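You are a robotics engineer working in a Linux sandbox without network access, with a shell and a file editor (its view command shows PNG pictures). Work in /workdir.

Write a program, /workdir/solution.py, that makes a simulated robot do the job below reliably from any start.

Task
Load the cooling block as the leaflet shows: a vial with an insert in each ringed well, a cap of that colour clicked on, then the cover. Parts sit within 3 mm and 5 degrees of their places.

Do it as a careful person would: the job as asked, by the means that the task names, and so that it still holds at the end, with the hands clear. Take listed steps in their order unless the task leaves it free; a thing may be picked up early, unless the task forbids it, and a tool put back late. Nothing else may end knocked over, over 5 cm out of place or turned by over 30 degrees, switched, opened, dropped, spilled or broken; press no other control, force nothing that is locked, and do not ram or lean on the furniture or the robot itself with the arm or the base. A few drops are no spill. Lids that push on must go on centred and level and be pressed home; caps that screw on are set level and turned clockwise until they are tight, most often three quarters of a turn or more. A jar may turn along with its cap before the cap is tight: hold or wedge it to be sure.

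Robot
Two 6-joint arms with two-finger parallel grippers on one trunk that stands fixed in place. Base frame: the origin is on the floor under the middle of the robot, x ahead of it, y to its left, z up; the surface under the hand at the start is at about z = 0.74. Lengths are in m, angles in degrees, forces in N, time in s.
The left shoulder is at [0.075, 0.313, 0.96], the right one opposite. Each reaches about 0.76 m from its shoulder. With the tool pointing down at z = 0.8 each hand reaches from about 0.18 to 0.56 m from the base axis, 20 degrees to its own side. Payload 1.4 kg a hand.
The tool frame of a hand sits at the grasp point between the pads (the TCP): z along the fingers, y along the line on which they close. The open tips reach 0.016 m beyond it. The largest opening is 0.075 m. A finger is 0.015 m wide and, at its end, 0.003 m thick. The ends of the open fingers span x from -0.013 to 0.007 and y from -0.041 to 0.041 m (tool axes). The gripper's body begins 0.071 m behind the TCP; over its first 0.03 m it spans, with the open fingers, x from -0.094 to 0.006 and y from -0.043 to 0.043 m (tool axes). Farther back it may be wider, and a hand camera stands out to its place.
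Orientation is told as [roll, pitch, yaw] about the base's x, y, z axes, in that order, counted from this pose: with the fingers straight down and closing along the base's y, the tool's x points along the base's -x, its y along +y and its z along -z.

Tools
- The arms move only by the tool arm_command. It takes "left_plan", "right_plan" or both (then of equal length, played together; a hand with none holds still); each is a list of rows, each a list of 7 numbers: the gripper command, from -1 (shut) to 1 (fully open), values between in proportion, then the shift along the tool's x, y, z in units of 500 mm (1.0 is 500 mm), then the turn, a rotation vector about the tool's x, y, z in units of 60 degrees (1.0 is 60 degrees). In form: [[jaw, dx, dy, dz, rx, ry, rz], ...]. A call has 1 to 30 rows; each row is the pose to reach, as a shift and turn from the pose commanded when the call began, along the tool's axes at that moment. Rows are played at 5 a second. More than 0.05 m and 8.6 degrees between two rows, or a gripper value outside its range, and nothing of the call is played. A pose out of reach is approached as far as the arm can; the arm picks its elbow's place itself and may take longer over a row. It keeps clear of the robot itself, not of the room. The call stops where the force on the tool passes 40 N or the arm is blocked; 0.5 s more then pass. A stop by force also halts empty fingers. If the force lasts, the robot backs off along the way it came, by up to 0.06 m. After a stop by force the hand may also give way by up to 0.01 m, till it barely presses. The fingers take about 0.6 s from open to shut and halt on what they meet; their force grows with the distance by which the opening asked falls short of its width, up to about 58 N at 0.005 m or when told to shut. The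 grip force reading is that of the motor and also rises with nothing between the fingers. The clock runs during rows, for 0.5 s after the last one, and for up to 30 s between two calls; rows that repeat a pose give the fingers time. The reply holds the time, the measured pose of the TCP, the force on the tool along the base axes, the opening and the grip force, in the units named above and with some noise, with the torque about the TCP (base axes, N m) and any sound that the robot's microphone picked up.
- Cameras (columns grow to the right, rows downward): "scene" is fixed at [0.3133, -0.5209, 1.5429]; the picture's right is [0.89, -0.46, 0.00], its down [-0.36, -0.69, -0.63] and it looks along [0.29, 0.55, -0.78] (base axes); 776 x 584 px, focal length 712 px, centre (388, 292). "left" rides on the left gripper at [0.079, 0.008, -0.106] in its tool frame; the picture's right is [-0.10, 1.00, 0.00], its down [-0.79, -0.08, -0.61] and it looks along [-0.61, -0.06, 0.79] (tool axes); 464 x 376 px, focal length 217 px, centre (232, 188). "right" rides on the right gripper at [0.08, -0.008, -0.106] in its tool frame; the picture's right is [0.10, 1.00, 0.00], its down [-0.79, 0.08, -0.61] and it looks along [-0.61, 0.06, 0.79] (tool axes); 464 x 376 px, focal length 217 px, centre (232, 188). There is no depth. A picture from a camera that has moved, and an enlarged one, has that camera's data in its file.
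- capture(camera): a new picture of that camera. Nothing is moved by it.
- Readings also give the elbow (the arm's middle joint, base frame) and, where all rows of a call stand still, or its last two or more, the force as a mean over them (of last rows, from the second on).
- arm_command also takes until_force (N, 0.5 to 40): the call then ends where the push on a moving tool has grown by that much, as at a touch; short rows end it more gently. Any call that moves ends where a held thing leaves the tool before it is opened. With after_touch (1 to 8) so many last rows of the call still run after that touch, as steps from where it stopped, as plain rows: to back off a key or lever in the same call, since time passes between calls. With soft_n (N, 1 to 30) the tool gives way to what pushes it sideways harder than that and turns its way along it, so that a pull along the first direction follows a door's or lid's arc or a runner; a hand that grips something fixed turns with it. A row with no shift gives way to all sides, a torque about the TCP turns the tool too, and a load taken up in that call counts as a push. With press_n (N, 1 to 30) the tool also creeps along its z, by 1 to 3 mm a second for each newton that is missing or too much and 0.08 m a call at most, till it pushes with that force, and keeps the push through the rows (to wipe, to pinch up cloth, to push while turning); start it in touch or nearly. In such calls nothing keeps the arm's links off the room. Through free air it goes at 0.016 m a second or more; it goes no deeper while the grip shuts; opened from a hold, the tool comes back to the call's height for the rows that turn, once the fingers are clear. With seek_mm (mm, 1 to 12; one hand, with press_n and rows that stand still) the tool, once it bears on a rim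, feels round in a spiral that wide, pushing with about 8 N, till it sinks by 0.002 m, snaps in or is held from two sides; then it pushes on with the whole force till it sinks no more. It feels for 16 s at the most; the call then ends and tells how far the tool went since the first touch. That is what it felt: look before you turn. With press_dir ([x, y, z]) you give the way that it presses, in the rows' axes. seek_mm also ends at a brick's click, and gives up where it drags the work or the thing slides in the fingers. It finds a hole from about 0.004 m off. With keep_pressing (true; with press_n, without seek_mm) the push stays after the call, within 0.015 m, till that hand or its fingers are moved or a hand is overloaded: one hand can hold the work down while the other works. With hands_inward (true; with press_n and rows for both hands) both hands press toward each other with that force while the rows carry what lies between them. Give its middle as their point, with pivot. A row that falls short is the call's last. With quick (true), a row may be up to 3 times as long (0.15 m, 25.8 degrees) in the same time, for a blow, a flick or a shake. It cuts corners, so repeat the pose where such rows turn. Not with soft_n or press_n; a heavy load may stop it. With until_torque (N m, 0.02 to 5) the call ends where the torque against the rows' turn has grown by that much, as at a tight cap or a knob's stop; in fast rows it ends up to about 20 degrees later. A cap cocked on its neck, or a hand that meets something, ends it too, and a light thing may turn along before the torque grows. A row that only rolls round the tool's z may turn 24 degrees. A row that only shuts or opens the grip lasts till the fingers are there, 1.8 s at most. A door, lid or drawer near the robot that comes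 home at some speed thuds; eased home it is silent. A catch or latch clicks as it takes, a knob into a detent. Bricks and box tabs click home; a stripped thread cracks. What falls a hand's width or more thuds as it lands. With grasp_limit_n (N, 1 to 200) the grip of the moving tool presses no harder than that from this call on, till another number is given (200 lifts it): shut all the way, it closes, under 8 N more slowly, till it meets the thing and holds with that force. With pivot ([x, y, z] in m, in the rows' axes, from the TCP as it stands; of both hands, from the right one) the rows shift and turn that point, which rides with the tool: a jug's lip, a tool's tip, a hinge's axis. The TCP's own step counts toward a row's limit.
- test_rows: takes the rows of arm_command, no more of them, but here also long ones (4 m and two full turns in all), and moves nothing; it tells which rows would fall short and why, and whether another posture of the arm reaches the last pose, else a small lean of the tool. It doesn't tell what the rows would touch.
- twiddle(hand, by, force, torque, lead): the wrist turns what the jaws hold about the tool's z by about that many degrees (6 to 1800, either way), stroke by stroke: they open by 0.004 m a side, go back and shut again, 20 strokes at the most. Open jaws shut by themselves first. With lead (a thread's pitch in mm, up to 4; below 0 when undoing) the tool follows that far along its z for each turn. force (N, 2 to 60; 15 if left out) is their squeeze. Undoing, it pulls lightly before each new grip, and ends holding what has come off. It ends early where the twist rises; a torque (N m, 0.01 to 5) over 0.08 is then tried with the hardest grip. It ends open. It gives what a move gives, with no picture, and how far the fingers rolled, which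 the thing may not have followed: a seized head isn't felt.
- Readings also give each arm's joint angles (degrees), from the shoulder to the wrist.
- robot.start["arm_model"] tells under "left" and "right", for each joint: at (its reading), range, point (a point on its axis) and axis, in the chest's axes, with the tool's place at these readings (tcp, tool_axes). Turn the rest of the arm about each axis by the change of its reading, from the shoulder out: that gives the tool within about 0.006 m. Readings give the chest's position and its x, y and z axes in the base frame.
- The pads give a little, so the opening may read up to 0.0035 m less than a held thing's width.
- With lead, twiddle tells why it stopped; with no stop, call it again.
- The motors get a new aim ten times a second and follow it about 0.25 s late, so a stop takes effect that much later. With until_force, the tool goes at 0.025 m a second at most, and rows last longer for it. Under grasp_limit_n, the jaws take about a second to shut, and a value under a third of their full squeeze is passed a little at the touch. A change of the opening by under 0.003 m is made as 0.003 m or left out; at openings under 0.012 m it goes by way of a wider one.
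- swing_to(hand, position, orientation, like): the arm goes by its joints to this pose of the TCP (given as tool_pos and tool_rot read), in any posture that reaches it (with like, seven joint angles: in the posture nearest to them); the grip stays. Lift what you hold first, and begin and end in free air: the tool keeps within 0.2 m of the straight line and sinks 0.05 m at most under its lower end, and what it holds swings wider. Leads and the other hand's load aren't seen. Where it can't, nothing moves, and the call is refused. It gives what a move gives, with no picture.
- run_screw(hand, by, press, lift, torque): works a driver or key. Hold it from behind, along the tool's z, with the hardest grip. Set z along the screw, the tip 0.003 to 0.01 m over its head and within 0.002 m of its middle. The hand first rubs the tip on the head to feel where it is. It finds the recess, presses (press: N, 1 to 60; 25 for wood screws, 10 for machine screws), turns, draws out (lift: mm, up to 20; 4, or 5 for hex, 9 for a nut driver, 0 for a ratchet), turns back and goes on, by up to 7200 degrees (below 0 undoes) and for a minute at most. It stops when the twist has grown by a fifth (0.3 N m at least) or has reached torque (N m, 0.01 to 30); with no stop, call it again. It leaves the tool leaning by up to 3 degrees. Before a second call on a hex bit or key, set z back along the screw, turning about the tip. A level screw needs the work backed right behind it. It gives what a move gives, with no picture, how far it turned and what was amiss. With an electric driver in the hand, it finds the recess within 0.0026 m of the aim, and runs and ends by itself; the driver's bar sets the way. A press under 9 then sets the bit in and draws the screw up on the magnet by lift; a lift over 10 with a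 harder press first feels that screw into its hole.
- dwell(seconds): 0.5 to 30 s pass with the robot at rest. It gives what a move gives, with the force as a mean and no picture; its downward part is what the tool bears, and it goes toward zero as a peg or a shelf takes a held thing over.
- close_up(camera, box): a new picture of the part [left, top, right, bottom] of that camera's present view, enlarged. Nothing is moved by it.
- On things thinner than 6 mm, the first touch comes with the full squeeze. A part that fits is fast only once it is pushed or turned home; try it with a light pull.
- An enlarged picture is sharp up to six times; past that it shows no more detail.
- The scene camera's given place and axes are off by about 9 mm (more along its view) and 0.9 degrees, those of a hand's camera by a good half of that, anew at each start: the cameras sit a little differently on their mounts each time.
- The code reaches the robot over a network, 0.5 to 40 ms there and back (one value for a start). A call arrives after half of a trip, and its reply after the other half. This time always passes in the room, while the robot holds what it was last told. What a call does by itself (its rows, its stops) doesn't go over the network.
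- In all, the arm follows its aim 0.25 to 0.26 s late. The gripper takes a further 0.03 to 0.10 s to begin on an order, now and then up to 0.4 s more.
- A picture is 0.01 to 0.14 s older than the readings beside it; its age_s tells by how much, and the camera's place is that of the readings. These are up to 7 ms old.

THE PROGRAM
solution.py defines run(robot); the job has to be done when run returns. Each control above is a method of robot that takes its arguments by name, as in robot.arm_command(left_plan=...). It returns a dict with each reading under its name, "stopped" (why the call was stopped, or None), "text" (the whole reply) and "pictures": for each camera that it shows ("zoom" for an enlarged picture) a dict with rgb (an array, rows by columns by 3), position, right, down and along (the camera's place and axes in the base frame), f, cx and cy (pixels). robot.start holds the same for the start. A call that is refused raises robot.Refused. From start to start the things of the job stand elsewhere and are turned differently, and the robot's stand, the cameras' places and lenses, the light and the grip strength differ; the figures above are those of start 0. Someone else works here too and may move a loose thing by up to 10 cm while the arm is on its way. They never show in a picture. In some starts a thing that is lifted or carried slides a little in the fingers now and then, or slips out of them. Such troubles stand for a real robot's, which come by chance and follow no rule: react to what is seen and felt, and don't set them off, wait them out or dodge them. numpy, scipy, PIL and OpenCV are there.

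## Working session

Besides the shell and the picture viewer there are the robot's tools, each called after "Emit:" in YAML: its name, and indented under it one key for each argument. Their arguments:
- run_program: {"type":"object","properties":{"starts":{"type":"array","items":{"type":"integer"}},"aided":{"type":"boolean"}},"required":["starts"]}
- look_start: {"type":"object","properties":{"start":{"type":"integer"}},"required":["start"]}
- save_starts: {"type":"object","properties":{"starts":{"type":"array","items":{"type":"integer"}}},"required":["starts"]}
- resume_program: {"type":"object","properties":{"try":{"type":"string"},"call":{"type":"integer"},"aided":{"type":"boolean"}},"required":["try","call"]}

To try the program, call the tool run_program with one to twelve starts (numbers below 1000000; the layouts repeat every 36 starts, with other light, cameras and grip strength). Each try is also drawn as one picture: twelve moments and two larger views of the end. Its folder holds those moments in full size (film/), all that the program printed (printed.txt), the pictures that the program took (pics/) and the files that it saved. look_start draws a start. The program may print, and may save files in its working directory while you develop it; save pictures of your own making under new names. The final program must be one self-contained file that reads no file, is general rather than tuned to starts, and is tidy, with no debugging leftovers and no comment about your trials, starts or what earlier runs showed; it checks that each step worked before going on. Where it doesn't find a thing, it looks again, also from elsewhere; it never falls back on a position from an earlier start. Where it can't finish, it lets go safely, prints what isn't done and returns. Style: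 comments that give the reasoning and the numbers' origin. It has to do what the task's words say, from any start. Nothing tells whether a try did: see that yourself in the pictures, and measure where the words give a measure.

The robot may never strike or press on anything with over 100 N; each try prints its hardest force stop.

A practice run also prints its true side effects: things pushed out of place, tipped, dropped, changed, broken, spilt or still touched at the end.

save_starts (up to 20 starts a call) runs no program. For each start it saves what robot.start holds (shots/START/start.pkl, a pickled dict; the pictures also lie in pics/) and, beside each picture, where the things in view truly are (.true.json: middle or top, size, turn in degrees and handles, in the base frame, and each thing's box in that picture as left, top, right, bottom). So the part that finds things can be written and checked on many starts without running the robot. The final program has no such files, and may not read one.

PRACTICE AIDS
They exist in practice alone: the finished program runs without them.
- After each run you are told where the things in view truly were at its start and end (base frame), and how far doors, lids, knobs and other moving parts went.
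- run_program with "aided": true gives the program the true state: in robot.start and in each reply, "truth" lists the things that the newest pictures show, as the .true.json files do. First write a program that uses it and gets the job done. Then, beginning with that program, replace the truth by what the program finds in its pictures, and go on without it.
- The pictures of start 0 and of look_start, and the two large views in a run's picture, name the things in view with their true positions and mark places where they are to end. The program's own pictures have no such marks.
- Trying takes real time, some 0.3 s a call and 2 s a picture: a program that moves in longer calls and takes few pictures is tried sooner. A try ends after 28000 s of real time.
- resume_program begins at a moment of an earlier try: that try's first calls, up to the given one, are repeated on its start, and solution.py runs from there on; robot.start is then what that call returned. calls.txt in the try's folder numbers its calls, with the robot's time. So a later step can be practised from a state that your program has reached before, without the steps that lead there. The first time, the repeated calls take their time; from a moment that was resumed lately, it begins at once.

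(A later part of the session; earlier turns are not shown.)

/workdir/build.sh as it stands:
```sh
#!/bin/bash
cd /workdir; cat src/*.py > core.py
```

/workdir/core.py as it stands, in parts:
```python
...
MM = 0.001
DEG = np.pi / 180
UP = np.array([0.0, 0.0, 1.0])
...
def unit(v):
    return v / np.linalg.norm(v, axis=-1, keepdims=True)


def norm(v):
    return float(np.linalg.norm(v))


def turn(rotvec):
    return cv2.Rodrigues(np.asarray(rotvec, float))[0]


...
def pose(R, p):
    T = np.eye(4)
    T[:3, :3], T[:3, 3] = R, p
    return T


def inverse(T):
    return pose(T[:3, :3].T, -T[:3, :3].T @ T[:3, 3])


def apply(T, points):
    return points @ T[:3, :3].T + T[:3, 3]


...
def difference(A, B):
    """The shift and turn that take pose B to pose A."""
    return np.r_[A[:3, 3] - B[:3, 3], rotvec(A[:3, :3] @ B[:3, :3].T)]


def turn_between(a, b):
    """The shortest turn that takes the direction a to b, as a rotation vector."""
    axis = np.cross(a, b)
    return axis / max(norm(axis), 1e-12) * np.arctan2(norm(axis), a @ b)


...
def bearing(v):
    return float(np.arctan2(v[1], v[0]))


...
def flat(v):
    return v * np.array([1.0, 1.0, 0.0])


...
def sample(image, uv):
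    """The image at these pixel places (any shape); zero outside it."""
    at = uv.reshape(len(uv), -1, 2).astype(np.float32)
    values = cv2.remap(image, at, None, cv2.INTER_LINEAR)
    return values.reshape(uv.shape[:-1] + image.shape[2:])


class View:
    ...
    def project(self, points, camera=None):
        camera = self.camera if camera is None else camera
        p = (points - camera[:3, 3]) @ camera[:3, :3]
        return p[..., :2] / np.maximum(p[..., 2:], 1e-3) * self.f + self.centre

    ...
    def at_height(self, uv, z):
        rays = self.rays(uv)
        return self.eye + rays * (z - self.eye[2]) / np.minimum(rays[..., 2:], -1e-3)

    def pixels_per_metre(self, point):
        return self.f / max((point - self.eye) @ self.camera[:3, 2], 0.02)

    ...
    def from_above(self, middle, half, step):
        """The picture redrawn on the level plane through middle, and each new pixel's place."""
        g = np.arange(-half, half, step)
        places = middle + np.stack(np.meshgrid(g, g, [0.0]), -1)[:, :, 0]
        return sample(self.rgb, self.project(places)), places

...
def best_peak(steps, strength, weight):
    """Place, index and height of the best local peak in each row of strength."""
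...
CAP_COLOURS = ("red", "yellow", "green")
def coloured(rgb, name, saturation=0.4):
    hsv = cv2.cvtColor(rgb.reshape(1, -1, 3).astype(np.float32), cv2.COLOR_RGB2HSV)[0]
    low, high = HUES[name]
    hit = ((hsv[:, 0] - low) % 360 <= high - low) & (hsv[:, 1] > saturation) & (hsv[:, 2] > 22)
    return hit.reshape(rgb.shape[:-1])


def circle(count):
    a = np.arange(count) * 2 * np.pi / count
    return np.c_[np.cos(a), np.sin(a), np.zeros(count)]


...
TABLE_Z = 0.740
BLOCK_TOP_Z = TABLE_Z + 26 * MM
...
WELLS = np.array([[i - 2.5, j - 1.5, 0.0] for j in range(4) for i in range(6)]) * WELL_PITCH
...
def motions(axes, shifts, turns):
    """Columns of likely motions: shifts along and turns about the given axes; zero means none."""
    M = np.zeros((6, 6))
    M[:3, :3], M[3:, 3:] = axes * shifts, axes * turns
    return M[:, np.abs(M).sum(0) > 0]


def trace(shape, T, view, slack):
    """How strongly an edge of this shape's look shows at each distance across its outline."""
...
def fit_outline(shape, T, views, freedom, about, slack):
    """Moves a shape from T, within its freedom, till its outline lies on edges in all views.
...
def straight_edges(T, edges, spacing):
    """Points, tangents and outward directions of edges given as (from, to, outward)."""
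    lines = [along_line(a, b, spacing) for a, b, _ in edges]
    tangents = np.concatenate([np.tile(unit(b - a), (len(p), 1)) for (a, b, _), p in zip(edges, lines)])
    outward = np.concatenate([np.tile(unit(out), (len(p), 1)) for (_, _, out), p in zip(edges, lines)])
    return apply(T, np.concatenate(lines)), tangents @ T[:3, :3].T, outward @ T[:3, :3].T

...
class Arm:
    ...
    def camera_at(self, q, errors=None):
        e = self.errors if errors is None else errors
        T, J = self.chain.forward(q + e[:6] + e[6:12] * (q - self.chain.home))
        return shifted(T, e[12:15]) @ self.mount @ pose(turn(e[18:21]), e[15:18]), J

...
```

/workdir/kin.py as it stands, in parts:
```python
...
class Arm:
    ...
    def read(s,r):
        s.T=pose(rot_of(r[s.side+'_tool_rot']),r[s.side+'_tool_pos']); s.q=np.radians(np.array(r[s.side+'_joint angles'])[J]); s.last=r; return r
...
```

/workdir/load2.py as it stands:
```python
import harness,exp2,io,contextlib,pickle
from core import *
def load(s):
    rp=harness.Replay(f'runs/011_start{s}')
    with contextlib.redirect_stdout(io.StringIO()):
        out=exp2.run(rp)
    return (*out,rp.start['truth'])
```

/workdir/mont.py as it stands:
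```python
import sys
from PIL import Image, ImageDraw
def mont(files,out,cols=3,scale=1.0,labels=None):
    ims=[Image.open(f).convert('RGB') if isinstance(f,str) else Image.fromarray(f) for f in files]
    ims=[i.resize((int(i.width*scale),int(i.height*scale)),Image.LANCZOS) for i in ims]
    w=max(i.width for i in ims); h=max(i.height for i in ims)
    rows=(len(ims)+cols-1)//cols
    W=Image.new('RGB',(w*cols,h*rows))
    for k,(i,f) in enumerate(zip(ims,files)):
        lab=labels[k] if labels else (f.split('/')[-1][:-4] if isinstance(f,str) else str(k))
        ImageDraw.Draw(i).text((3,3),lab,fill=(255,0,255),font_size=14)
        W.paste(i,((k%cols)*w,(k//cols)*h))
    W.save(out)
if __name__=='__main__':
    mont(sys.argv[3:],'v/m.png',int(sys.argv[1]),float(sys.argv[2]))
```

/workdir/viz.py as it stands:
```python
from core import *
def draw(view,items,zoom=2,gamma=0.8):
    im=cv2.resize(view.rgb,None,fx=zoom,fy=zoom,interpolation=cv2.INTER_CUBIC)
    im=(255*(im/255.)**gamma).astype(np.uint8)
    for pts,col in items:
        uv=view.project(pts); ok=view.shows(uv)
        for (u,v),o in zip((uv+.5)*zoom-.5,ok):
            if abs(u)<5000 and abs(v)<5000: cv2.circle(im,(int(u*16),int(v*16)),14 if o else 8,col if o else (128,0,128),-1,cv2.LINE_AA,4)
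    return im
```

View /workdir/v/m.png

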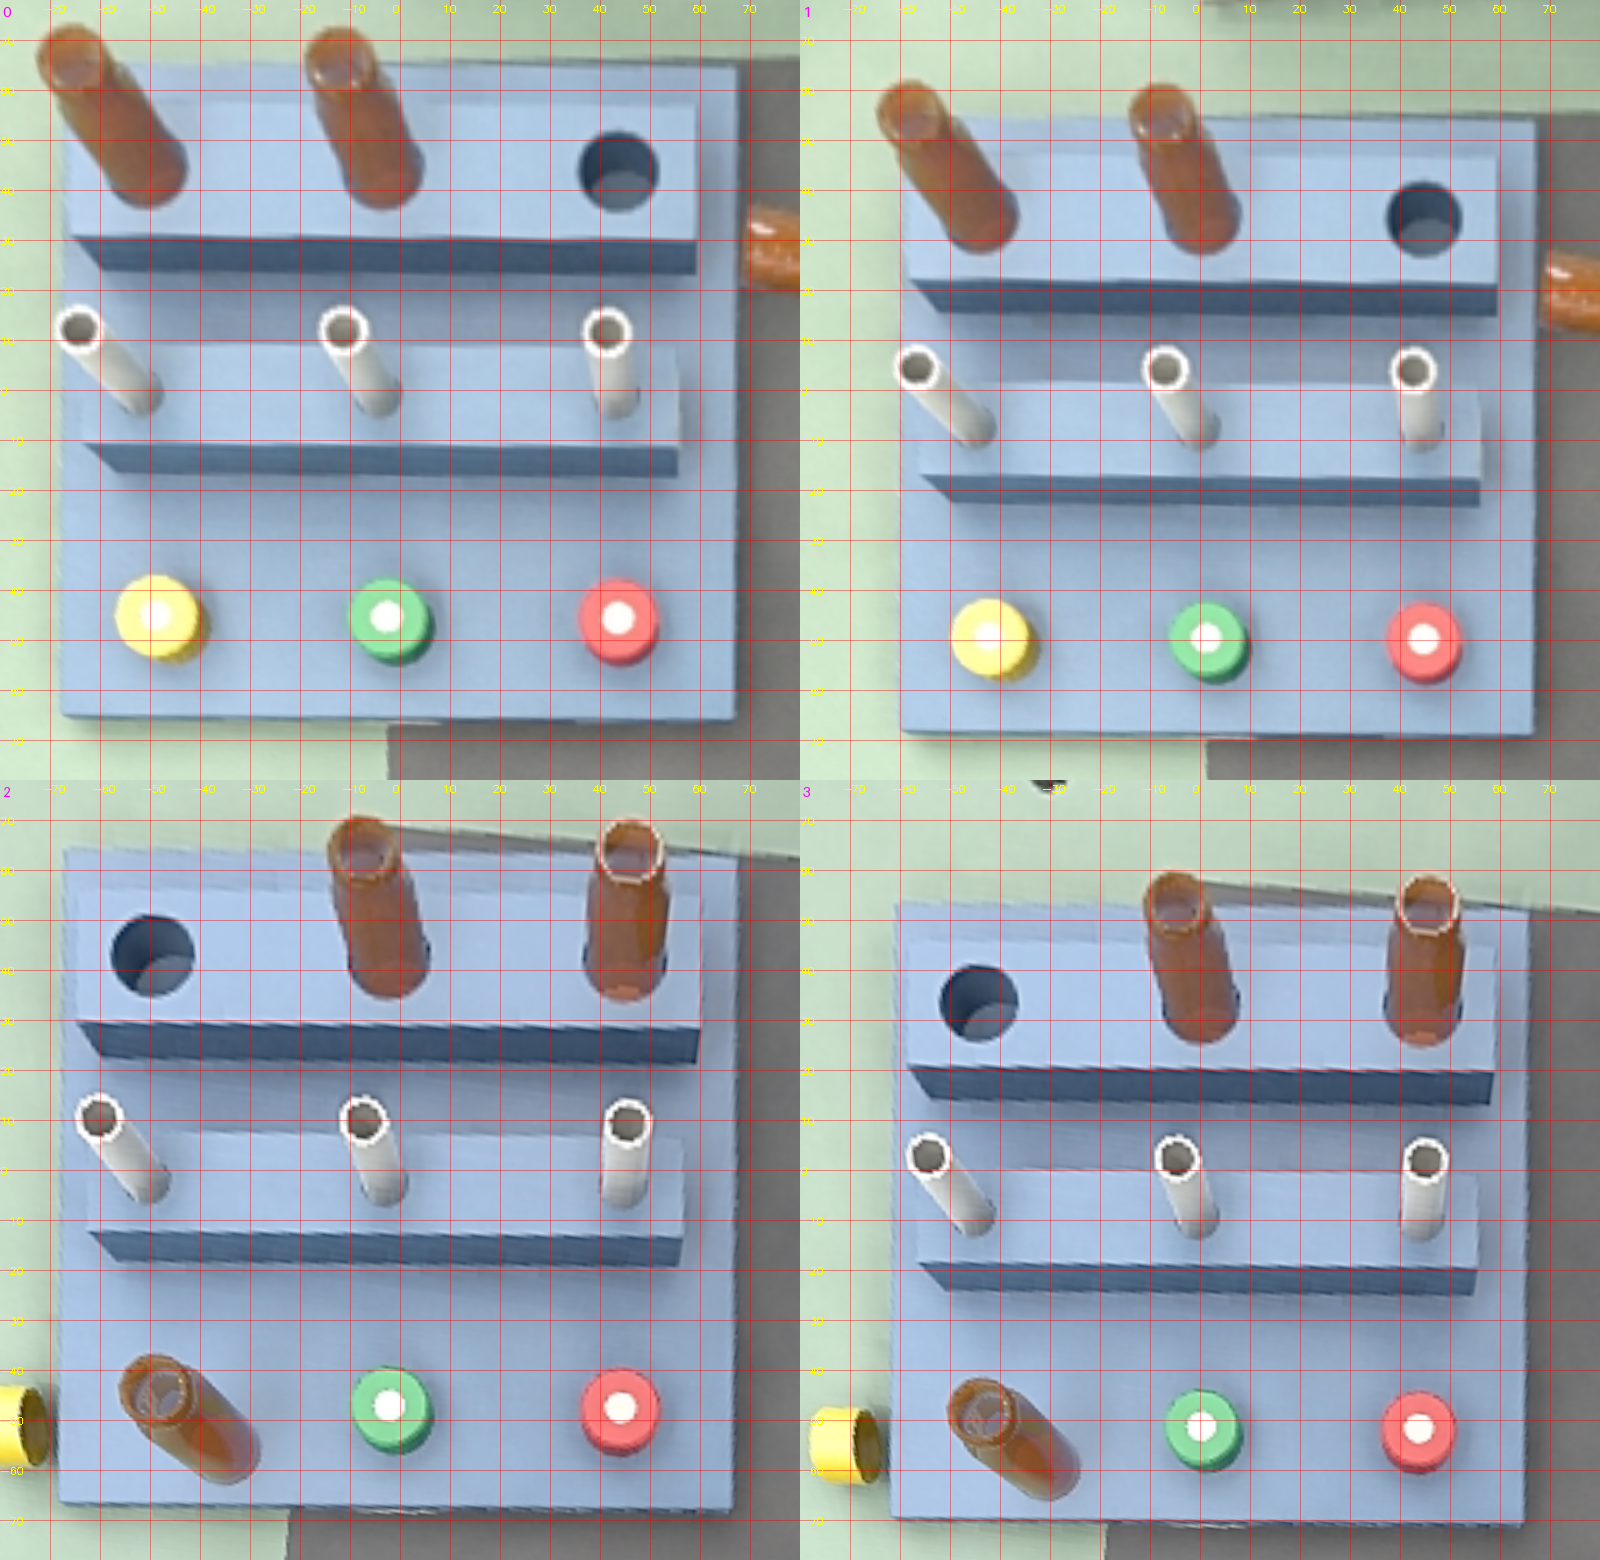

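```bash
cd /workdir; cat > src/g_parts.py <<'E'

# ---------------------------------------------------------------- the small parts

def display(light):
    return 255 * np.maximum(light, 0) ** (1 / 2.2)


def has_colour(rgb, colour):
    """Where a picture has a part's colour; an insert is a light grey."""
    if colour != "grey":
        return coloured(rgb, colour, 0.36 if colour == "green" else 0.3)
    high, low = rgb.max(-1).astype(float), rgb.min(-1).astype(float)
    return (high - low < 0.14 * high) & (high > 110)


def axis_frame(axis, foot):
    return pose(turn(turn_between(UP, axis) if axis[2] > -0.999 else [np.pi, 0, 0]), foot)


class Kind:
    """A kind of part: a solid of revolution, given by its radius at each height in mm."""

    def __init__(self, name, colour, profile, eye_radius=0.0):
        self.name, self.colour = name, colour
        self.heights, self.radii = np.array(profile).T * MM
        self.length, self.radius = self.heights[-1], self.radii.max()
        self.eye_radius = eye_radius * MM  # of the septum or the bore in its top

    def radius_at(self, h):
        return np.interp(h, self.heights, self.radii, left=0, right=0)

    def surface(self, spacing, inset=0.0):
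        """Rings of points on its side, in its own frame."""
        h = np.linspace(inset, self.length - inset, int(self.length / spacing) + 2)
        return ((self.radius_at(h) - inset)[:, None, None] * circle(8) + h[:, None, None] * UP).reshape(-1, 3)


VIAL = Kind("vial", "amber", [(0, 6.8), (0.7, 7.35), (33, 7.35), (35.5, 6.7), (38, 5.4), (39.5, 5.4),
                              (41, 6.15), (43.5, 6.15), (45, 5.5)])
INSERT = Kind("insert", "grey", [(0, 3.95), (41, 3.95)], 2.9)
CAPS = {colour: Kind(colour + " cap", colour, [(0, 7.8), (8, 7.8), (9, 7.0)], 3.1) for colour in CAP_COLOURS}
KINDS = [VIAL, INSERT, *CAPS.values()]


class Part:
    """One part; its frame has the origin in the middle of its foot and z along its axis."""

    def __init__(self, kind, T, bench):
        self.kind, self.T, self.bench = kind, T, bench

    @property
    def axis(self):
        return self.T[:3, 2]

    @property
    def upright(self):
        return self.axis[2] > np.cos(20 * DEG)

    def at(self, height):
        return self.T[:3, 3] + height * self.axis

    @property
    def middle(self):
        return self.at(self.kind.length / 2)

    @property
    def top(self):
        return self.at(self.kind.length)

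    def looks(self, light):
        return has_colour(display(light), self.kind.colour).astype(float)

    def outline(self, T, view):
        kind = self.kind
        eye = apply(inverse(T), view.eye)
        # the two lines where the rays graze its side
        h = np.arange(0.6 * MM, kind.length - 0.3 * MM, 0.8 * MM)
        r = kind.radius_at(h)
        slope = (kind.radius_at(h + 0.1 * MM) - r) / (0.1 * MM)
        cosine = (r + slope * (eye[2] - h)) / max(norm(eye[:2]), 1e-6)
        grazed = np.abs(cosine) < 1
        h, r, slope = (np.tile(v[grazed], 2)[:, None] for v in (h, r, slope))
        angle = bearing(eye) + np.outer([-1, 1], np.arccos(cosine[grazed])).ravel()
        spokes = np.c_[np.cos(angle), np.sin(angle), 0 * angle]
        rows = [np.c_[r * spokes + h * UP, UP + slope * spokes, spokes - slope * UP]]
        # the arcs of its rims where one face is seen and the next is not
        spokes = circle(int(kind.radius / (0.14 * MM)))
        corners = np.c_[np.r_[0, kind.radii, 0], np.r_[0, kind.heights, kind.length]]
        faces = unit(np.diff(corners, axis=0))[:, ::-1] * [1, -1]
        for (radius, height), below, above in zip(corners[1:], faces, faces[1:]):
            rim = radius * spokes + height * UP
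            below, above = (n[0] * spokes + n[1] * UP for n in (below, above))
            turns = ((eye - rim) * below).sum(1) * ((eye - rim) * above).sum(1) < 0
            rows.append(np.c_[rim, np.cross(UP, spokes), unit(below + above)][turns])
        rows = np.concatenate(rows)
        # of these, only what doesn't lie before or behind the part itself
        beside = rows[:, :3] + 0.1 * MM * rows[:, 6:]
        rays = beside[:, None] + np.linspace(-1, 1, 61)[:, None] * kind.length * unit(eye - beside)[:, None]
        rows = rows[~(np.linalg.norm(rays[..., :2], axis=2) < kind.radius_at(rays[..., 2])).any(1)]
        if kind.eye_radius and unit(eye - kind.length * UP)[2] > 0.25:
            rows = np.r_[rows, np.c_[kind.eye_radius * spokes + kind.length * UP, np.cross(UP, spokes), -spokes][::2]]
        rows = rows[~self.bench.covered(apply(T, rows[:, :3]), view.eye)]
        return apply(T, rows[:, :3]), rows[:, 3:6] @ T[:3, :3].T, rows[:, 6:] @ T[:3, :3].T

    def prism(self):
        """The room it takes, as seen from above."""
        r, along = self.kind.radius, flat(self.axis) * self.kind.length / 2
        top = max(self.at(0)[2], self.top[2]) + r * norm(flat(self.axis))
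        if abs(self.axis[2]) > 0.7:
            return Prism(self.middle, bearing(along), [norm(along), 0], top, r)
        return Prism(self.middle, bearing(along), [norm(along), r], top)
E
cat > src/h_bench.py <<'E'

# ---------------------------------------------------------------- the bench

class Prism:
    """A rectangle with rounded corners that stands on the table and has a level top."""

    def __init__(self, middle, yaw, half, top, radius=0.0):
        self.frame = pose(turn(UP * yaw), flat(middle))
        self.half, self.top, self.radius = np.array(half), top, radius

    def beside(self, points):
        """Level distance from its side; below zero inside."""
        d = np.abs((points[..., :2] - self.frame[:2, 3]) @ self.frame[:2, :2]) - self.half
        return np.linalg.norm(np.maximum(d, 0), axis=-1) + np.minimum(d.max(-1), 0) - self.radius

    def gap(self, points):
        return np.maximum(self.beside(points), points[..., 2] - self.top)


BOARD_TOP_Z = TABLE_Z + 8 * MM
HOLE_FLOOR_Z = BOARD_TOP_Z  # in the board's rails and in the block's wells alike


class Board:
    """The blue board; its frame lies on the plate's top, with x along the rails."""

    # Middle (y), half sizes, foot and top of the plate, the vials' rail and the inserts' rail.
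    BOXES = np.array([[0, 68, 66, -8, 0], [36, 59, 12.5, 0, 16], [-8, 56, 9.5, 0, 16]]) * MM
    HOLES = {VIAL: np.array([[x, 36, 0] for x in (-45, 0, 45)]) * MM,
             INSERT: np.array([[x, -8, 0] for x in (-45, 0, 45)]) * MM}

    def __init__(self, T):
        self.T = T

    def prisms(self, T=None):
        T = self.T if T is None else T
        return [Prism(apply(T, np.array([0, y, 0])), bearing(T[:3, 0]), [a, b], T[2, 3] + top)
                for y, a, b, _, top in self.BOXES]

    @staticmethod
    def looks(light):
        return coloured(display(light), "blue", 0.22).astype(float)

    def outline(self, T, view):
        eye, edges = apply(inverse(T), view.eye), []
        for y, a, b, foot, top in self.BOXES:
            corners = np.array([[a, y - b, 0], [a, y + b, 0], [-a, y + b, 0], [-a, y - b, 0]])
            for start, end in zip(corners, np.roll(corners, -1, axis=0)):
                out = unit(np.cross(end - start, UP))
                faces_eye = unit(eye - start) @ out
                if faces_eye > 0:
                    edges.append((start + foot * UP, end + foot * UP, out - UP))
                if faces_eye > 0.15 or (faces_eye <= 0 and foot < 0):  # a rail's far edge hardly shows
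                    edges.append((start + top * UP, end + top * UP, out + UP))
        points, tangents, outward = straight_edges(T, edges, 3 * MM)
        seen = ~covered_by(self.prisms(T)[1:], points + 0.3 * MM * outward, view.eye)
        return points[seen], tangents[seen], outward[seen]


def covered_by(prisms, points, eye):
    """Which points lie under or behind one of these prisms, seen from the eye."""
    hidden = np.zeros(points.shape[:-1], bool)
    for prism in prisms:
        rise = np.maximum(prism.top - points[..., 2:], 0) / np.maximum(eye[2] - points[..., 2:], 1e-3)
        for share in (0.5, 1.0):
            hidden |= (rise[..., 0] > 0) & (prism.beside(points + share * rise * (eye - points)) < 0)
    return hidden


def find_board(views, middle, half):
    """The blue board near middle, from its outline in these views; or None."""
    step = 1.0 * MM
    image, places = views[0].from_above(np.r_[middle[:2], BOARD_TOP_Z], half, step)
    blue = cv2.morphologyEx(coloured(image, "blue", 0.25).astype(np.uint8), cv2.MORPH_OPEN, np.ones((5, 5)))
    best, best_score = None, 0.35
    for contour in cv2.findContours(blue, cv2.RETR_EXTERNAL, cv2.CHAIN_APPROX_SIMPLE)[0]:
        (u, v), sides, angle = cv2.minAreaRect(contour)
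        if min(sides) * step < 0.122 or max(sides) * step > 0.152:
            continue
        for quarter in range(4):
            T = pose(turn(UP * (angle + 90 * quarter) * DEG), places[0, 0] + np.array([u, v, 0]) * step)
            freedom = motions(np.eye(3), [3 * MM, 3 * MM, 0], [0, 0, 2 * DEG])
            T = fit_outline(Board(T), T, views, freedom, T[:3, 3], 7 * MM)[0]
            score = np.mean([seen_from(Board(T), view)[1] for view in views])
            if score > best_score:
                best, best_score = Board(T), score
    return best


def seen_from(board, view):
    """The camera's pose that lays the board's outline on the picture, and how well it lies."""
    freedom = motions(np.eye(3), [1.2 * MM, 1.2 * MM, 0.8 * MM], [0.25 * DEG] * 3)
    T, (share,) = fit_outline(board, board.T, [view], freedom, view.eye + 0.13 * view.camera[:3, 2], 3 * MM)
    return board.T @ inverse(T) @ view.camera, share


class Bench:
    """What is known of the things on the table."""

    def __init__(self):
        self.block = None
        self.board = None
        self.parts = []

    def block_prisms(self):
        middle, yaw = self.block[:3, 3], bearing(self.block[:3, 0])
        return [Prism(middle, yaw, [71 * MM, 50 * MM], TABLE_Z + 8 * MM), Prism(middle, yaw, [64 * MM, 43 * MM], BLOCK_TOP_Z)]

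    def fixtures(self):
        return self.block_prisms() + (self.board.prisms() if self.board else [])

    def covered(self, points, eye):
        return covered_by(self.fixtures(), points, eye)

    def ground(self, points):
        """The height of what a thing would rest on at these places."""
        z = np.full(points.shape[:-1], TABLE_Z)
        for prism in self.fixtures():
            z = np.where(prism.beside(points) < 0, np.maximum(z, prism.top), z)
        return z

    def holes(self, kind):
        """The feet of the holes that take this kind of part."""
        feet = [apply(self.block, WELLS)] if kind in (VIAL, INSERT) else []
        if self.board and kind in Board.HOLES:
            feet.append(apply(self.board.T, Board.HOLES[kind]))
        return flat(np.concatenate(feet + [np.zeros((0, 3))])) + HOLE_FLOOR_Z * UP

    def postures(self, kind, places):
        """The ways a part can rest with its middle over these places: (axis, feet) for each."""
        standing = flat(places) + self.ground(places)[:, None] * UP
        holes = self.holes(kind)[:, None] + np.r_[[0 * UP], 1.5 * MM * circle(6)]
        yield UP, np.r_[standing, holes.reshape(-1, 3)]
        for axis in circle(24)[:12]:
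            ends = places[:, None] + np.array([[-0.3], [0], [0.3]]) * kind.length * axis
            z = self.ground(ends).max(1) + kind.radius
            yield axis, flat(places) + z[:, None] * UP - kind.length / 2 * axis

    def search(self, kind, views, middle, half, count):
        """Up to count parts of a kind near middle, by how their bodies cover that colour in all views."""
        masks = []
        for view in views:
            mask = cv2.morphologyEx(has_colour(view.rgb, kind.colour).astype(np.uint8), cv2.MORPH_CLOSE, np.ones((3, 3)))
            masks.append(np.dstack([mask, 1 - view.hidden]).astype(np.float32))
        g = np.arange(-half, half, 2 * MM)
        places = flat(middle) + np.stack(np.meshgrid(g, g, [0.0]), -1).reshape(-1, 3)
        ground = self.ground(places)[:, None]
        near = np.zeros(len(places), bool)
        for height in {kind.radius, kind.length / 2}:
            points = (places + (ground + height) * UP).reshape(len(g), len(g), 3)
            near |= sum(sample(cv2.dilate(m, np.ones((9, 9))), v.project(points))[..., 0].ravel() > 0.5
                        for m, v in zip(masks, views)) >= min(len(views), 2)

        def cover(points):
            """The shares of these points that are seen, and seen in colour."""
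            seen = hits = 0
            for mask, view in zip(masks, views):
                hit, valid = np.moveaxis(sample(mask, view.project(points)), -1, 0)
                valid = valid * ~self.covered(points, view.eye)
                seen, hits = seen + valid.mean(1) / len(views), hits + (hit * valid).mean(1) / len(views)
            return seen, hits

        body = kind.surface(8 * MM, 0.8 * MM)
        halo = np.c_[body[:, :2] * 2.0, kind.length / 2 + (body[:, 2] - kind.length / 2) * 1.5]
        guesses = []
        for axis, feet in self.postures(kind, places[near]):
            R = axis_frame(axis, 0 * UP)[:3, :3]
            for chunk in np.array_split(feet, len(feet) // 2000 + 1) if len(feet) else []:
                seen, hits = cover(chunk[:, None] + body[::5] @ R.T)
                guesses += [pose(R, foot) for foot in chunk[(hits > 0.55 * seen) & (seen > 0.2)]]
        found, guesses = [], np.array(guesses)[:30000]
        while len(guesses) and len(found) < count:
            (seen, hits), (around, spill) = (cover(shape @ guesses[:, :3, :3].swapaxes(1, 2) + guesses[:, None, :3, 3])
                                             for shape in (body, halo))
            score = hits / (seen + 0.03) - 0.7 * spill / (around + 0.03)
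            if score.max() < 0.35:
                break
            found.append(Part(kind, guesses[score.argmax()], self))
            found[-1].score = score.max()
            for mask, view in zip(masks, views):
                outline = view.project(apply(found[-1].T, kind.surface(8 * MM, -1.5 * MM)))
                cv2.fillConvexPoly(mask, cv2.convexHull(outline.astype(np.int32)), (0, 0))
            guesses = guesses[score > 0]
        return found
E
./build.sh
cat > t7.py <<'E'
from load2 import *
from mont import mont
from viz import draw
import time
ims=[];lab=[]
NAME={'vial':'amber vial','insert':'vial insert'}
for s in (37,49,71,47):
    views,B,L,R,truth=load(s)
    vs=[v for n,sd,v,w in views if n=='survey']
    for v in vs: v.camera=L.camera_at(v.q)[0]
    t=time.time(); be=Bench(); be.block=B; be.board=find_board(vs,B[:3,3]+[0,.2,0],.16)
    tb=[t for t in truth if t['name']=='vial board'][0]
    print(s,'board',((be.board.T[:3,3]-tb['centre'])*1000).round(1)[:2],round(bearing(be.board.T[:3,0])/DEG-tb['yaw'],1),round(time.time()-t,2))
    for v in vs:
        C,sh=seen_from(be.board,v); print('  ',(difference(C,v.camera)*1000).round(1),round(sh,2)); v.camera=C
    parts=[]
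    for k in KINDS:
        t=time.time(); ps=be.search(k,vs,be.board.T[:3,3],.15,5); t=time.time()-t
        for p in ps:
            T,sh=fit_outline(p,p.T,vs,motions(np.eye(3),[2*MM,2*MM,.5*MM],[.01,.01,0] if p.upright else [0,0,.15]),p.middle,4*MM); p.T=T
            c=min([t['centre'] for t in truth if t['name']==NAME.get(k.name,k.colour+' snap cap')],key=lambda c:norm(c-p.middle))
            print('  ',k.name,p.upright,round(p.score,2),np.round(sh,2),((p.middle-c)*1000).round(1),round(t,2))
        parts+=ps
    v=vs[1]
    ims.append(draw(v,[(be.board.outline(be.board.T,v)[0],(255,0,255))]+[(p.outline(p.T,v)[0],(0,255,255)) for p in parts]))
mont(ims,'v/m.png',2,.85)
E
python t7.py
```

```text
37 board [-0.9  0.6] -0.5 1.58
   [-2.6  2.   2.3 -3.4 -5.3 -0.5] 0.83
   [-3.9 -0.   2.4 -0.6 -6.  -1.4] 0.81
   [-0.8  3.   5.6 -0.6  2.5 -0.9] 0.89
   vial False 0.73 [0.56 0.51 0.39] [-2.1  0.5  0.2] 1.41
   vial True 0.64 [0.38 0.87 0.85] [0.5 1.6 0.2] 1.41
   vial True 0.63 [0.54 0.67 0.93] [-0.   0.9  0.1] 1.41
   vial True 0.56 [0.54 0.67 0.93] [-0.   0.9  0.1] 1.41
   vial True 0.57 [0.54 0.67 0.93] [-0.   0.9  0.1] 1.41
   insert True 0.72 [0.84 0.93 1.  ] [-0.2  1.7  0.8] 65.57
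   insert True 0.7 [1.   0.84 0.96] [-1.8  0.5  1.2] 65.57
   insert True 0.68 [0.91 0.85 1.  ] [-0.5  1.2  1.1] 65.57
   insert True 0.65 [0.91 0.85 1.  ] [-0.5  1.2  1.1] 65.57
   insert False 0.61 [0.58 0.92 0.58] [-32.2 -91.1 -16.8] 65.57
   red cap True 0.88 [0.86 0.87 0.87] [-2.3  0.6  0.5] 0.35
   red cap False 0.5 [0.62 0.44 0.65] [-2.6  1.8  3. ] 0.35
   red cap False 0.39 [0.63 0.39 0.38] [   6.7 -105.4   20.8] 0.35
   red cap False 0.36 [0.69 0.51 0.52] [-3.1  1.9  3.6] 0.35
   red cap False 0.36 [0.69 0.51 0.52] [-3.1  1.9  3.6] 0.35
   yellow cap True 0.88 [1.   1.   0.91] [-0.8  1.4 -0.2] 3.45
   yellow cap False 0.58 [0.3  0.32 0.58] [114.9 100.8  -3.8] 3.45
   yellow cap True 0.57 [0.3  0.24 0.6 ] [132.6  97.1  -7.6] 3.45
   yellow cap False 0.56 [0.3  0.29 0.42] [140.6  97.7  -3.3] 3.45
   yellow cap False 0.56 [0.45 0.35 0.54] [121.4  98.   -3.7] 3.45
   green cap True 0.92 [0.88 0.87 0.95] [-1.2  1.  -0.1] 0.2
   green cap False 0.46 [0.63 0.61 0.57] [-1.7  2.   3. ] 0.2
   green cap False 0.41 [0.63 0.61 0.57] [-1.7  2.   3. ] 0.2
   green cap False 0.41 [0.63 0.61 0.57] [-1.7  2.   3. ] 0.2
   green cap False 0.41 [0.63 0.61 0.57] [-1.7  2.   3. ] 0.2
49 board [-1.   0.7] -0.1 1.23
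   [-1.3  1.5  2.1 -0.8 -1.9 -0.3] 0.78
   [-2.6  0.2  1.7 -0.1 -1.8 -1.1] 0.72
   [-0.6 -0.2  3.2  2.7  0.1  0.3] 0.82
   vial True 0.56 [0.75 0.9  0.7 ] [-0.9  0.9  1. ] 0.53
   vial True 0.56 [0.46 0.48 0.58] [-0.9  0.5  0.9] 0.53
   vial True 0.52 [0.75 0.9  0.7 ] [-0.9  0.9  1. ] 0.53
   vial True 0.52 [0.75 0.9  0.7 ] [-0.9  0.9  1. ] 0.53
   vial True 0.52 [0.75 0.9  0.7 ] [-0.9  0.9  1. ] 0.53
   insert True 0.75 [0.96 0.84 0.99] [-1.7  0.1  1.7] 14.47
   insert True 0.7 [0.98 0.83 0.93] [-1.5  0.7  1.8] 14.47
   insert True 0.68 [0.98 0.89 0.94] [-1.   0.4  1.6] 14.47
   insert False 0.62 [0.68 0.93 0.59] [ 27.9 -89.9 -17.9] 14.47
   insert True 0.62 [0.96 0.84 0.99] [-1.7  0.1  1.7] 14.47
   red cap True 0.84 [0.93 0.9  0.86] [-1.6  0.6  0.4] 0.31
   red cap False 0.64 [0.77 0.57 0.54] [-2.3  1.7  2.8] 0.31
   red cap False 0.58 [0.77 0.57 0.54] [-2.3  1.7  2.8] 0.31
   red cap False 0.58 [0.77 0.57 0.54] [-2.3  1.7  2.8] 0.31
   red cap False 0.58 [0.77 0.57 0.54] [-2.3  1.7  2.8] 0.31
   yellow cap True 0.82 [0.66 0.86 0.88] [-1.6  0.5  0.9] 1.92
   yellow cap False 0.64 [0.59 0.21 0.5 ] [123.9 103.2  -3.6] 1.92
   yellow cap False 0.63 [0.57 0.21 0.34] [123.3 102.8  -2.5] 1.92
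   yellow cap False 0.63 [0.5  0.38 0.  ] [136.5 102.4  -4.1] 1.92
   yellow cap False 0.59 [0.17 0.29 0.  ] [140.8 102.2  -3.6] 1.92
   green cap True 0.72 [0.99 0.93 0.96] [-0.6  0.7  0.3] 0.57
   green cap False 0.44 [0.51 0.93 0.54] [-2.2  1.4  3.4] 0.57
   green cap False 0.46 [0.51 0.93 0.54] [-2.2  1.4  3.4] 0.57
   green cap False 0.46 [0.51 0.93 0.54] [-2.2  1.4  3.4] 0.57
   green cap False 0.46 [0.51 0.93 0.54] [-2.2  1.4  3.4] 0.57
71 board [-2.   1.2] -0.4 2.34
   [-2.1  1.4  2.6 -1.9 -4.6  2.9] 0.82
   [-1.9  0.1  2.8 -0.4 -1.7  2.1] 0.81
   [-1.9 -0.   4.1  1.9  0.3  1.7] 0.88
   vial True 0.71 [1.   0.66 0.92] [-2.1  0.2  0.7] 0.94
   vial True 0.6 [1.   0.66 0.92] [-2.1  0.2  0.7] 0.94
   vial True 0.6 [1.   0.66 0.92] [-2.1  0.2  0.7] 0.94
   vial True 0.6 [1.   0.66 0.92] [-2.1  0.2  0.7] 0.94
   vial True 0.6 [1.   0.66 0.92] [-2.1  0.2  0.7] 0.94
   insert True 0.64 [0.91 0.9  0.97] [-2.1  0.7  1.6] 78.26
   insert True 0.64 [0.89 0.89 0.97] [-2.1  1.   1.9] 78.26
   insert True 0.62 [0.99 0.92 0.86] [-2.3  0.6  1.7] 78.26
   insert False 0.59 [0.17 0.62 0.  ] [  34.8 -101.7    2. ] 78.26
   insert False 0.56 [0.59 0.9  0.49] [ 25.  -77.6 -17.7] 78.26
   red cap True 0.84 [0.85 0.85 0.89] [-2.5  0.9  0.7] 0.38
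   red cap False 0.64 [0.6  0.44 0.6 ] [-2.9  2.3  3.2] 0.38
   red cap False 0.61 [0.63 0.47 0.5 ] [-3.2  1.6  2.5] 0.38
   red cap False 0.48 [0.63 0.47 0.5 ] [-3.2  1.6  2.5] 0.38
   red cap False 0.48 [0.63 0.47 0.5 ] [-3.2  1.6  2.5] 0.38
   yellow cap False 0.82 [0.73 0.82 0.88] [-1.7  1.4  0.3] 0.62
   yellow cap False 0.8 [0.73 0.82 0.88] [-1.7  1.4  0.3] 0.62
   yellow cap False 0.8 [0.73 0.82 0.88] [-1.7  1.4  0.3] 0.62
   yellow cap False 0.8 [0.73 0.82 0.88] [-1.7  1.4  0.3] 0.62
   yellow cap False 0.8 [0.73 0.82 0.88] [-1.7  1.4  0.3] 0.62
   green cap True 0.91 [0.89 0.87 0.91] [-2.3  1.1  0.6] 0.33
   green cap False 0.44 [0.47 0.58 0.48] [-3.2  1.5  2.7] 0.33
   green cap False 0.44 [0.47 0.58 0.48] [-3.2  1.5  2.7] 0.33
   green cap False 0.44 [0.47 0.58 0.48] [-3.2  1.5  2.7] 0.33
   green cap False 0.44 [0.47 0.58 0.48] [-3.2  1.5  2.7] 0.33
47 board [-1.7  1.8] 0.1 2.69
   [-2.   1.4  2.4  0.7 -2.8  2.1] 0.75
   [-2.2 -0.   1.9  1.7 -1.4  0.8] 0.76
   [-0.9  0.1  3.5  0.9 -2.5  1.2] 0.81
   vial True 0.63 [0.43 0.83 0.52] [-1.   1.8  0.9] 0.57
   vial True 0.59 [0.43 0.83 0.52] [-1.   1.8  0.9] 0.57
   vial True 0.59 [0.43 0.83 0.52] [-1.   1.8  0.9] 0.57
   vial True 0.59 [0.43 0.83 0.52] [-1.   1.8  0.9] 0.57
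   vial True 0.59 [0.43 0.83 0.52] [-1.   1.8  0.9] 0.57
   insert True 0.72 [0.96 0.89 0.99] [-2.4  1.3  1.8] 71.63
   insert True 0.69 [0.88 0.86 0.97] [-1.3  1.7  1.7] 71.63
   insert True 0.67 [0.91 0.83 0.98] [-1.7  1.5  1.6] 71.63
   insert False 0.6 [0.6  0.92 0.49] [ 22.3 -89.  -17.9] 71.63
   insert False 0.6 [0.55 0.89 0.54] [-29.9 -88.3 -17.6] 71.63
   red cap True 0.9 [0.85 0.91 0.88] [-2.5  0.9  0.5] 0.36
   red cap False 0.55 [0.56 0.54 0.56] [-3.   2.4  3.4] 0.36
   red cap False 0.53 [0.56 0.54 0.56] [-3.   2.4  3.4] 0.36
   red cap False 0.53 [0.56 0.54 0.56] [-3.   2.4  3.4] 0.36
   red cap False 0.53 [0.56 0.54 0.56] [-3.   2.4  3.4] 0.36
   yellow cap True 0.94 [0.78 0.92 0.87] [-1.4  2.3  0.8] 1.28
   yellow cap False 0.64 [0.54 0.43 0.46] [118.9 105.4  -2.9] 1.28
   yellow cap False 0.62 [0.65 0.35 0.  ] [130.8 104.4  -4.2] 1.28
   yellow cap False 0.62 [0.49 0.14 0.38] [118.5 105.2  -2.9] 1.28
   yellow cap False 0.61 [0.41 0.32 0.  ] [138.  103.3  -3.6] 1.28
   green cap True 0.9 [0.92 0.84 0.83] [-2.   1.1  0.3] 0.19
   green cap False 0.58 [0.71 0.66 0.75] [-2.1  2.3  2.7] 0.19
   green cap False 0.57 [0.71 0.66 0.75] [-2.1  2.3  2.7] 0.19
   green cap False 0.57 [0.71 0.66 0.75] [-2.1  2.3  2.7] 0.19
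   green cap False 0.57 [0.71 0.66 0.75] [-2.1  2.3  2.7] 0.19
```

```bash
cd /workdir; cat > t8.py <<'E'
from load2 import *
import collections
# mean offsets (mm) of each board edge along its outward direction, with the arm model's cameras
rows=collections.defaultdict(list)
for s in (37,49,71,47):
    views,B,L,R,truth=load(s)
    vs=[v for n,sd,v,w in views if n=='survey']
    for v in vs: v.camera=L.camera_at(v.q)[0]
    bd=find_board(vs,B[:3,3]+[0,.2,0],.16)
    for v in vs:
        T,_=fit_outline(bd,bd.T,[v],motions(np.eye(3),[2*MM,2*MM,0],[0,0,.01]),bd.T[:3,3],3*MM)
        t=trace(bd,T,v,1.5*MM)
        off,k,_=best_peak(t['steps'],t['contrast'],np.exp(-.5*(t['steps']/t['reach'])**2)*t['merit']/(t['contrast']+1e-9)); good=t['merit'][np.arange(len(k)),k]>.15
        P=apply(inverse(T),t['points'])*1000
        E=apply(inverse(T),np.array([v.at_height(e,p[2]) for e,p in zip(t['uv']+off[:,None]*t['normals'],t['points'])]))*1000
        for p,e in zip(P[good],E[good]):
            for y,a,b,f,top in Board.BOXES*1000:
                if abs(abs(p[0])-a)<1e-3 and abs(p[1]-y)<b: rows[('x',round(p[0],1),round(p[2]))].append(e[0])
                elif abs(abs(p[1]-y)-b)<1e-3 and abs(p[0])<a: rows[('y',round(p[1],1),round(p[2]))].append(e[1])
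for k in sorted(rows): print(k,len(rows[k]),round(np.median(rows[k]),2),round(np.std(rows[k]),2))
E
python t8.py
```

```text
('x', np.float64(-68.0), -8) 157 -67.24 0.95
('x', np.float64(-68.0), 0) 445 -67.72 0.39
('x', np.float64(-59.0), 0) 32 -59.96 0.45
('x', np.float64(-59.0), 16) 32 -60.45 0.58
('x', np.float64(-56.0), 0) 30 -56.59 0.43
('x', np.float64(-56.0), 16) 24 -56.52 0.46
('x', np.float64(56.0), 0) 6 56.34 0.06
('x', np.float64(59.0), 0) 8 59.37 0.24
('x', np.float64(68.0), 0) 426 67.07 0.49
('y', np.float64(-66.0), -8) 417 -64.81 0.75
('y', np.float64(-66.0), 0) 305 -65.59 0.09
('y', np.float64(-17.5), 0) 443 -17.49 0.33
('y', np.float64(-17.5), 16) 444 -17.44 0.16
('y', np.float64(23.5), 0) 436 22.97 0.64
('y', np.float64(23.5), 16) 437 21.79 0.5
('y', np.float64(66.0), 0) 408 65.27 0.72
```

```bash
cd /workdir; python - <<'E'
s=open('src/h_bench.py').read()
s=s.replace("[[0, 68, 66, -8, 0], [36, 59, 12.5, 0, 16], [-8, 56, 9.5, 0, 16]]","[[0, 67.4, 65.4, -8, 0], [36, 59.7, 13, 0, 14], [-8, 56.4, 9.5, 0, 16]]")
i=s.index("    def postures(")
s=s[:i]+'''    def postures(self, kind, places):
        """The ways a part can rest with its middle over these places: its axis, and its feet."""
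        holes = self.holes(kind)[:, None] + np.r_[[0 * UP], 1.5 * MM * circle(6)]
        yield UP, np.r_[holes.reshape(-1, 3), flat(places) + self.ground(places)[:, None] * UP]
        for axis in circle(24)[:12]:
            ends = places[:, None] + np.array([[-0.3], [0], [0.3]]) * kind.length * axis
            z = self.ground(ends).max(1) + kind.radius
            yield axis, flat(places) + z[:, None] * UP - kind.length / 2 * axis

    def search(self, kind, views, middle, half, count):
        """Up to count parts of a kind near middle, by how their bodies cover that colour in all views."""
        masks = [np.dstack([part_mask(view, kind, middle), 1 - view.hidden]).astype(np.float32) for view in views]
        g = np.arange(-half, half, 2 * MM)
        grid = flat(middle) + np.stack(np.meshgrid(g, g, [0.0]), -1)[:, :, 0]
        near = np.zeros(grid.shape[:2], bool)
        for height in {kind.radius, kind.length / 2}:
            points = grid + (self.ground(grid)[..., None] + height) * UP
            near |= sum(sample(cv2.dilate(mask, np.ones((5, 5))), view.project(points))[..., 0] > 0.5
                        for mask, view in zip(masks, views)) >= min(len(views), 2)
        if kind is INSERT:  # the block's own grey would pass for one
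            near &= self.block_prisms()[0].beside(grid) > 4 * MM
        blinds = self.fixtures()[1:]

        def cover(points, blinds):
            """The shares of these points that are seen, and seen in colour."""
            seen = hits = 0
            for mask, view in zip(masks, views):
                hit, valid = np.moveaxis(sample(mask, view.project(points)), -1, 0)
                valid = valid * ~covered_by(blinds, points, view.eye)
                seen, hits = seen + valid.mean(1) / len(views), hits + (hit * valid).mean(1) / len(views)
            return seen, hits

        body = kind.surface(8 * MM, 0.8 * MM)
        halo = np.c_[body[:, :2] * 2.0, kind.length / 2 + (body[:, 2] - kind.length / 2) * 1.5]
        guesses = []
        for axis, feet in self.postures(kind, grid[near][:6000]):
            R = axis_frame(axis, 0 * UP)[:3, :3]
            if len(feet):
                seen, hits = cover(feet[:, None] + body[::3] @ R.T, blinds if axis is UP else [])
                share = hits / (seen + 0.03)
                guesses += [pose(R, feet[k]) for k in np.argsort(-share)[:250] if share[k] > 0.35]
        found, guesses = [], np.array(guesses)
        while len(guesses) and len(found) < count:
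            (seen, hits), (around, spill) = (cover(shape @ guesses[:, :3, :3].swapaxes(1, 2) + guesses[:, None, :3, 3], blinds)
                                             for shape in (body, halo))
            score = hits / (seen + 0.05) - 0.7 * spill / (around + 0.05)
            if score.max() < 0.35:
                break
            found.append(Part(kind, guesses[score.argmax()], self))
            found[-1].score = score.max()
            for mask, view in zip(masks, views):
                outline = view.project(apply(found[-1].T, kind.surface(8 * MM, -1.0 * MM)))
                cv2.fillConvexPoly(mask, cv2.convexHull(outline.astype(np.int32)), (0, 1))
            guesses = guesses[score > 0.2]
        return found
'''
open('src/h_bench.py','w').write(s)
s=open('src/g_parts.py').read()
s=s.replace('''def axis_frame(''','''def part_mask(view, kind, near):
    """The patches of a picture that have a kind's colour and aren't far too large for it."""
    scale = view.pixels_per_metre(near)
    mask = has_colour(view.rgb, kind.colour).astype(np.uint8)
    if kind.colour == "grey":  # mat and table may be grey too, but an insert stands out from them
        brush = np.ones((int(16 * MM * scale) | 1,) * 2, np.uint8)
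        paler = cv2.morphologyEx(view.rgb.min(2), cv2.MORPH_TOPHAT, brush) > 20
        mask &= paler | (cv2.morphologyEx(mask, cv2.MORPH_TOPHAT, brush) > 0)
    mask = cv2.morphologyEx(mask, cv2.MORPH_CLOSE, np.ones((3, 3)))
    _, labels, stats, _ = cv2.connectedComponentsWithStats(mask)
    area = stats[:, cv2.CC_STAT_AREA] / scale ** 2 / (2 * kind.radius * max(kind.length, 2 * kind.radius))
    return mask * ((area > 0.04) & (area < 5))[labels]


def axis_frame(''')
open('src/g_parts.py','w').write(s)
s=open('t7.py').read()
s=s.replace("print('  ',k.name,p.upright,round(p.score,2),np.round(sh,2),((p.middle-c)*1000).round(1),round(t,2))","print('  ',k.name,'up' if p.upright else 'ly',round(p.score,2),round(np.mean(sh),2),((p.middle-c)*1000).round(1),round(t,1),end=';')").replace("        parts+=ps","        parts+=ps; print()").replace(".15,5)",".15,4 if k in (VIAL,INSERT) else 2)")
open('t7.py','w').write(s)
E
./build.sh; python t7.py
```

```text
37 board [-0.8  0.2] -0.4 0.83
   [-0.9  1.6 -0.2 -4.5 -3.3 -0.1] 0.93
   [-2.1  0.1  0.3 -1.1 -2.8 -0.9] 0.87
   [-0.6  1.   2.9  0.5  1.   0.6] 0.93
   vial ly 0.7 0.49 [-2.5  1.1  0.1] 0.8;   vial up 0.59 0.72 [-0.1  0.6 -0.3] 0.8;   vial up 0.57 0.66 [-0.5  0.4 -0.2] 0.8;
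   insert up 0.76 0.95 [-0.4  0.7  0.6] 0.2;   insert up 0.7 0.92 [-1.8  0.5  1. ] 0.2;   insert up 0.68 0.91 [-0.6  0.6  0.9] 0.2;
   red cap up 0.9 0.91 [-2.   0.5  0.3] 0.2;   red cap ly 0.41 0.45 [   7.1 -104.3   21. ] 0.2;
   yellow cap up 0.81 0.96 [-0.6  0.5 -0.2] 0.1;
   green cap up 0.86 0.88 [-0.9  0.5 -0.2] 0.1;
49 board [-1.   0.2] -0.0 0.71
   [-0.   1.3 -0.5 -3.5 -0.9  0.3] 0.84
   [-1.3  0.2 -0.4 -1.8 -1.   0.6] 0.85
   [-0.7 -0.8 -0.4 -1.8 -2.1  2.1] 0.86
   vial up 0.53 0.79 [-1.6 -0.   0.3] 0.4;   vial up 0.5 0.51 [-1.2  0.1  0.3] 0.4;   vial up 0.49 0.45 [-1.2  0.4 -4.7] 0.4;
   insert up 0.75 0.91 [-1.6  0.1  1.2] 0.2;   insert up 0.71 0.91 [-1.5 -0.2  1.3] 0.2;   insert up 0.67 0.93 [-0.9 -0.   1.1] 0.2;
   red cap up 0.85 0.89 [-1.2  0.4  0.1] 0.2;
   yellow cap ly 0.65 0.63 [-1.7  0.3  3.3] 0.1;   yellow cap up 0.42 0.8 [-1.3 -0.4  0.6] 0.1;
   green cap up 0.72 0.96 [-1.4  0.   0.1] 0.1;
71 board [-1.5  0.5] -0.5 0.71
   [-0.2  0.9 -0.1 -2.8 -3.8  0.6] 0.86
   [-0.6  0.3  0.2 -1.1 -1.7 -0.2] 0.89
   [-1.1 -0.8  1.  -1.2 -1.7  0.3] 0.93
   vial up 0.64 0.82 [-2.2 -0.   0.2] 0.3;   vial up 0.57 0.62 [-1.8 -0.4  0.5] 0.3;   vial up 0.42 0.36 [-1.7  1.2  1.1] 0.3;
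   insert up 0.68 0.93 [-1.5 -0.   1.4] 2.5;   insert up 0.63 0.94 [-2.   0.4  1.4] 2.5;   insert up 0.62 0.93 [-1.6  0.1  1.2] 2.5;   insert ly 0.4 0.27 [ 137.2 -112.3  -23.2] 2.5;
   red cap up 0.85 0.88 [-1.9  0.8  0.4] 0.2;
   yellow cap ly 0.76 0.8 [-0.7  0.3 -0.1] 0.2;   yellow cap up 0.39 0.4 [-0.4 -0.8 -1.7] 0.2;
   green cap up 0.85 0.84 [-1.6  0.6  0.3] 0.1;
47 board [-1.7  0.8] 0.1 0.69
   [-0.7  0.6 -0.2 -1.6 -1.9  2. ] 0.81
   [-0.9 -0.  -0.1 -1.  -0.5  1.5] 0.85
   [-1.  -0.9  0.2 -3.2 -4.6  2.6] 0.85
   vial up 0.53 0.56 [-1.5  0.5  0.3] 0.3;   vial up 0.49 0.62 [-1.9  0.3  0.4] 0.3;   vial up 0.43 0.34 [-2.5  0.1  0.3] 0.3;
   insert up 0.74 0.93 [-2.4  0.8  1.5] 0.2;   insert up 0.72 0.92 [-1.3  0.4  1.3] 0.2;   insert up 0.67 0.92 [-1.8  0.6  1.2] 0.2;
   red cap up 0.81 0.89 [-2.2  0.4  0.3] 0.2;   red cap ly 0.38 0.37 [  4.8 -99.7  20.4] 0.2;
   yellow cap up 0.93 0.96 [-1.1  1.1  0.5] 0.2;   yellow cap up 0.42 0.28 [120.6 103.   -6.5] 0.2;
   green cap up 0.85 0.86 [-1.7  0.2 -0. ] 0.1;
```

```bash
cd /workdir; cat > t9.py <<'E'
from load2 import *
from mont import mont
ims=[]
for s in (37,49,71,47):
    views,B,L,R,truth=load(s)
    for v in [v for n,sd,v,w in views if n=='survey'][:1]+[v for n,sd,v,w in views if n=='part'][:1]:
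        P=B[:3,3]+[0,.2,0]
        m=np.dstack([has_colour(v.rgb,'amber')|has_colour(v.rgb,'red'),has_colour(v.rgb,'amber')|has_colour(v.rgb,'yellow'),has_colour(v.rgb,'yellow')|has_colour(v.rgb,'green')])*255
        ims+=[v.rgb,m.astype(np.uint8)]
mont(ims,'v/m.png',4,.9)
E
python t9.py
```

```text
(no output)
```

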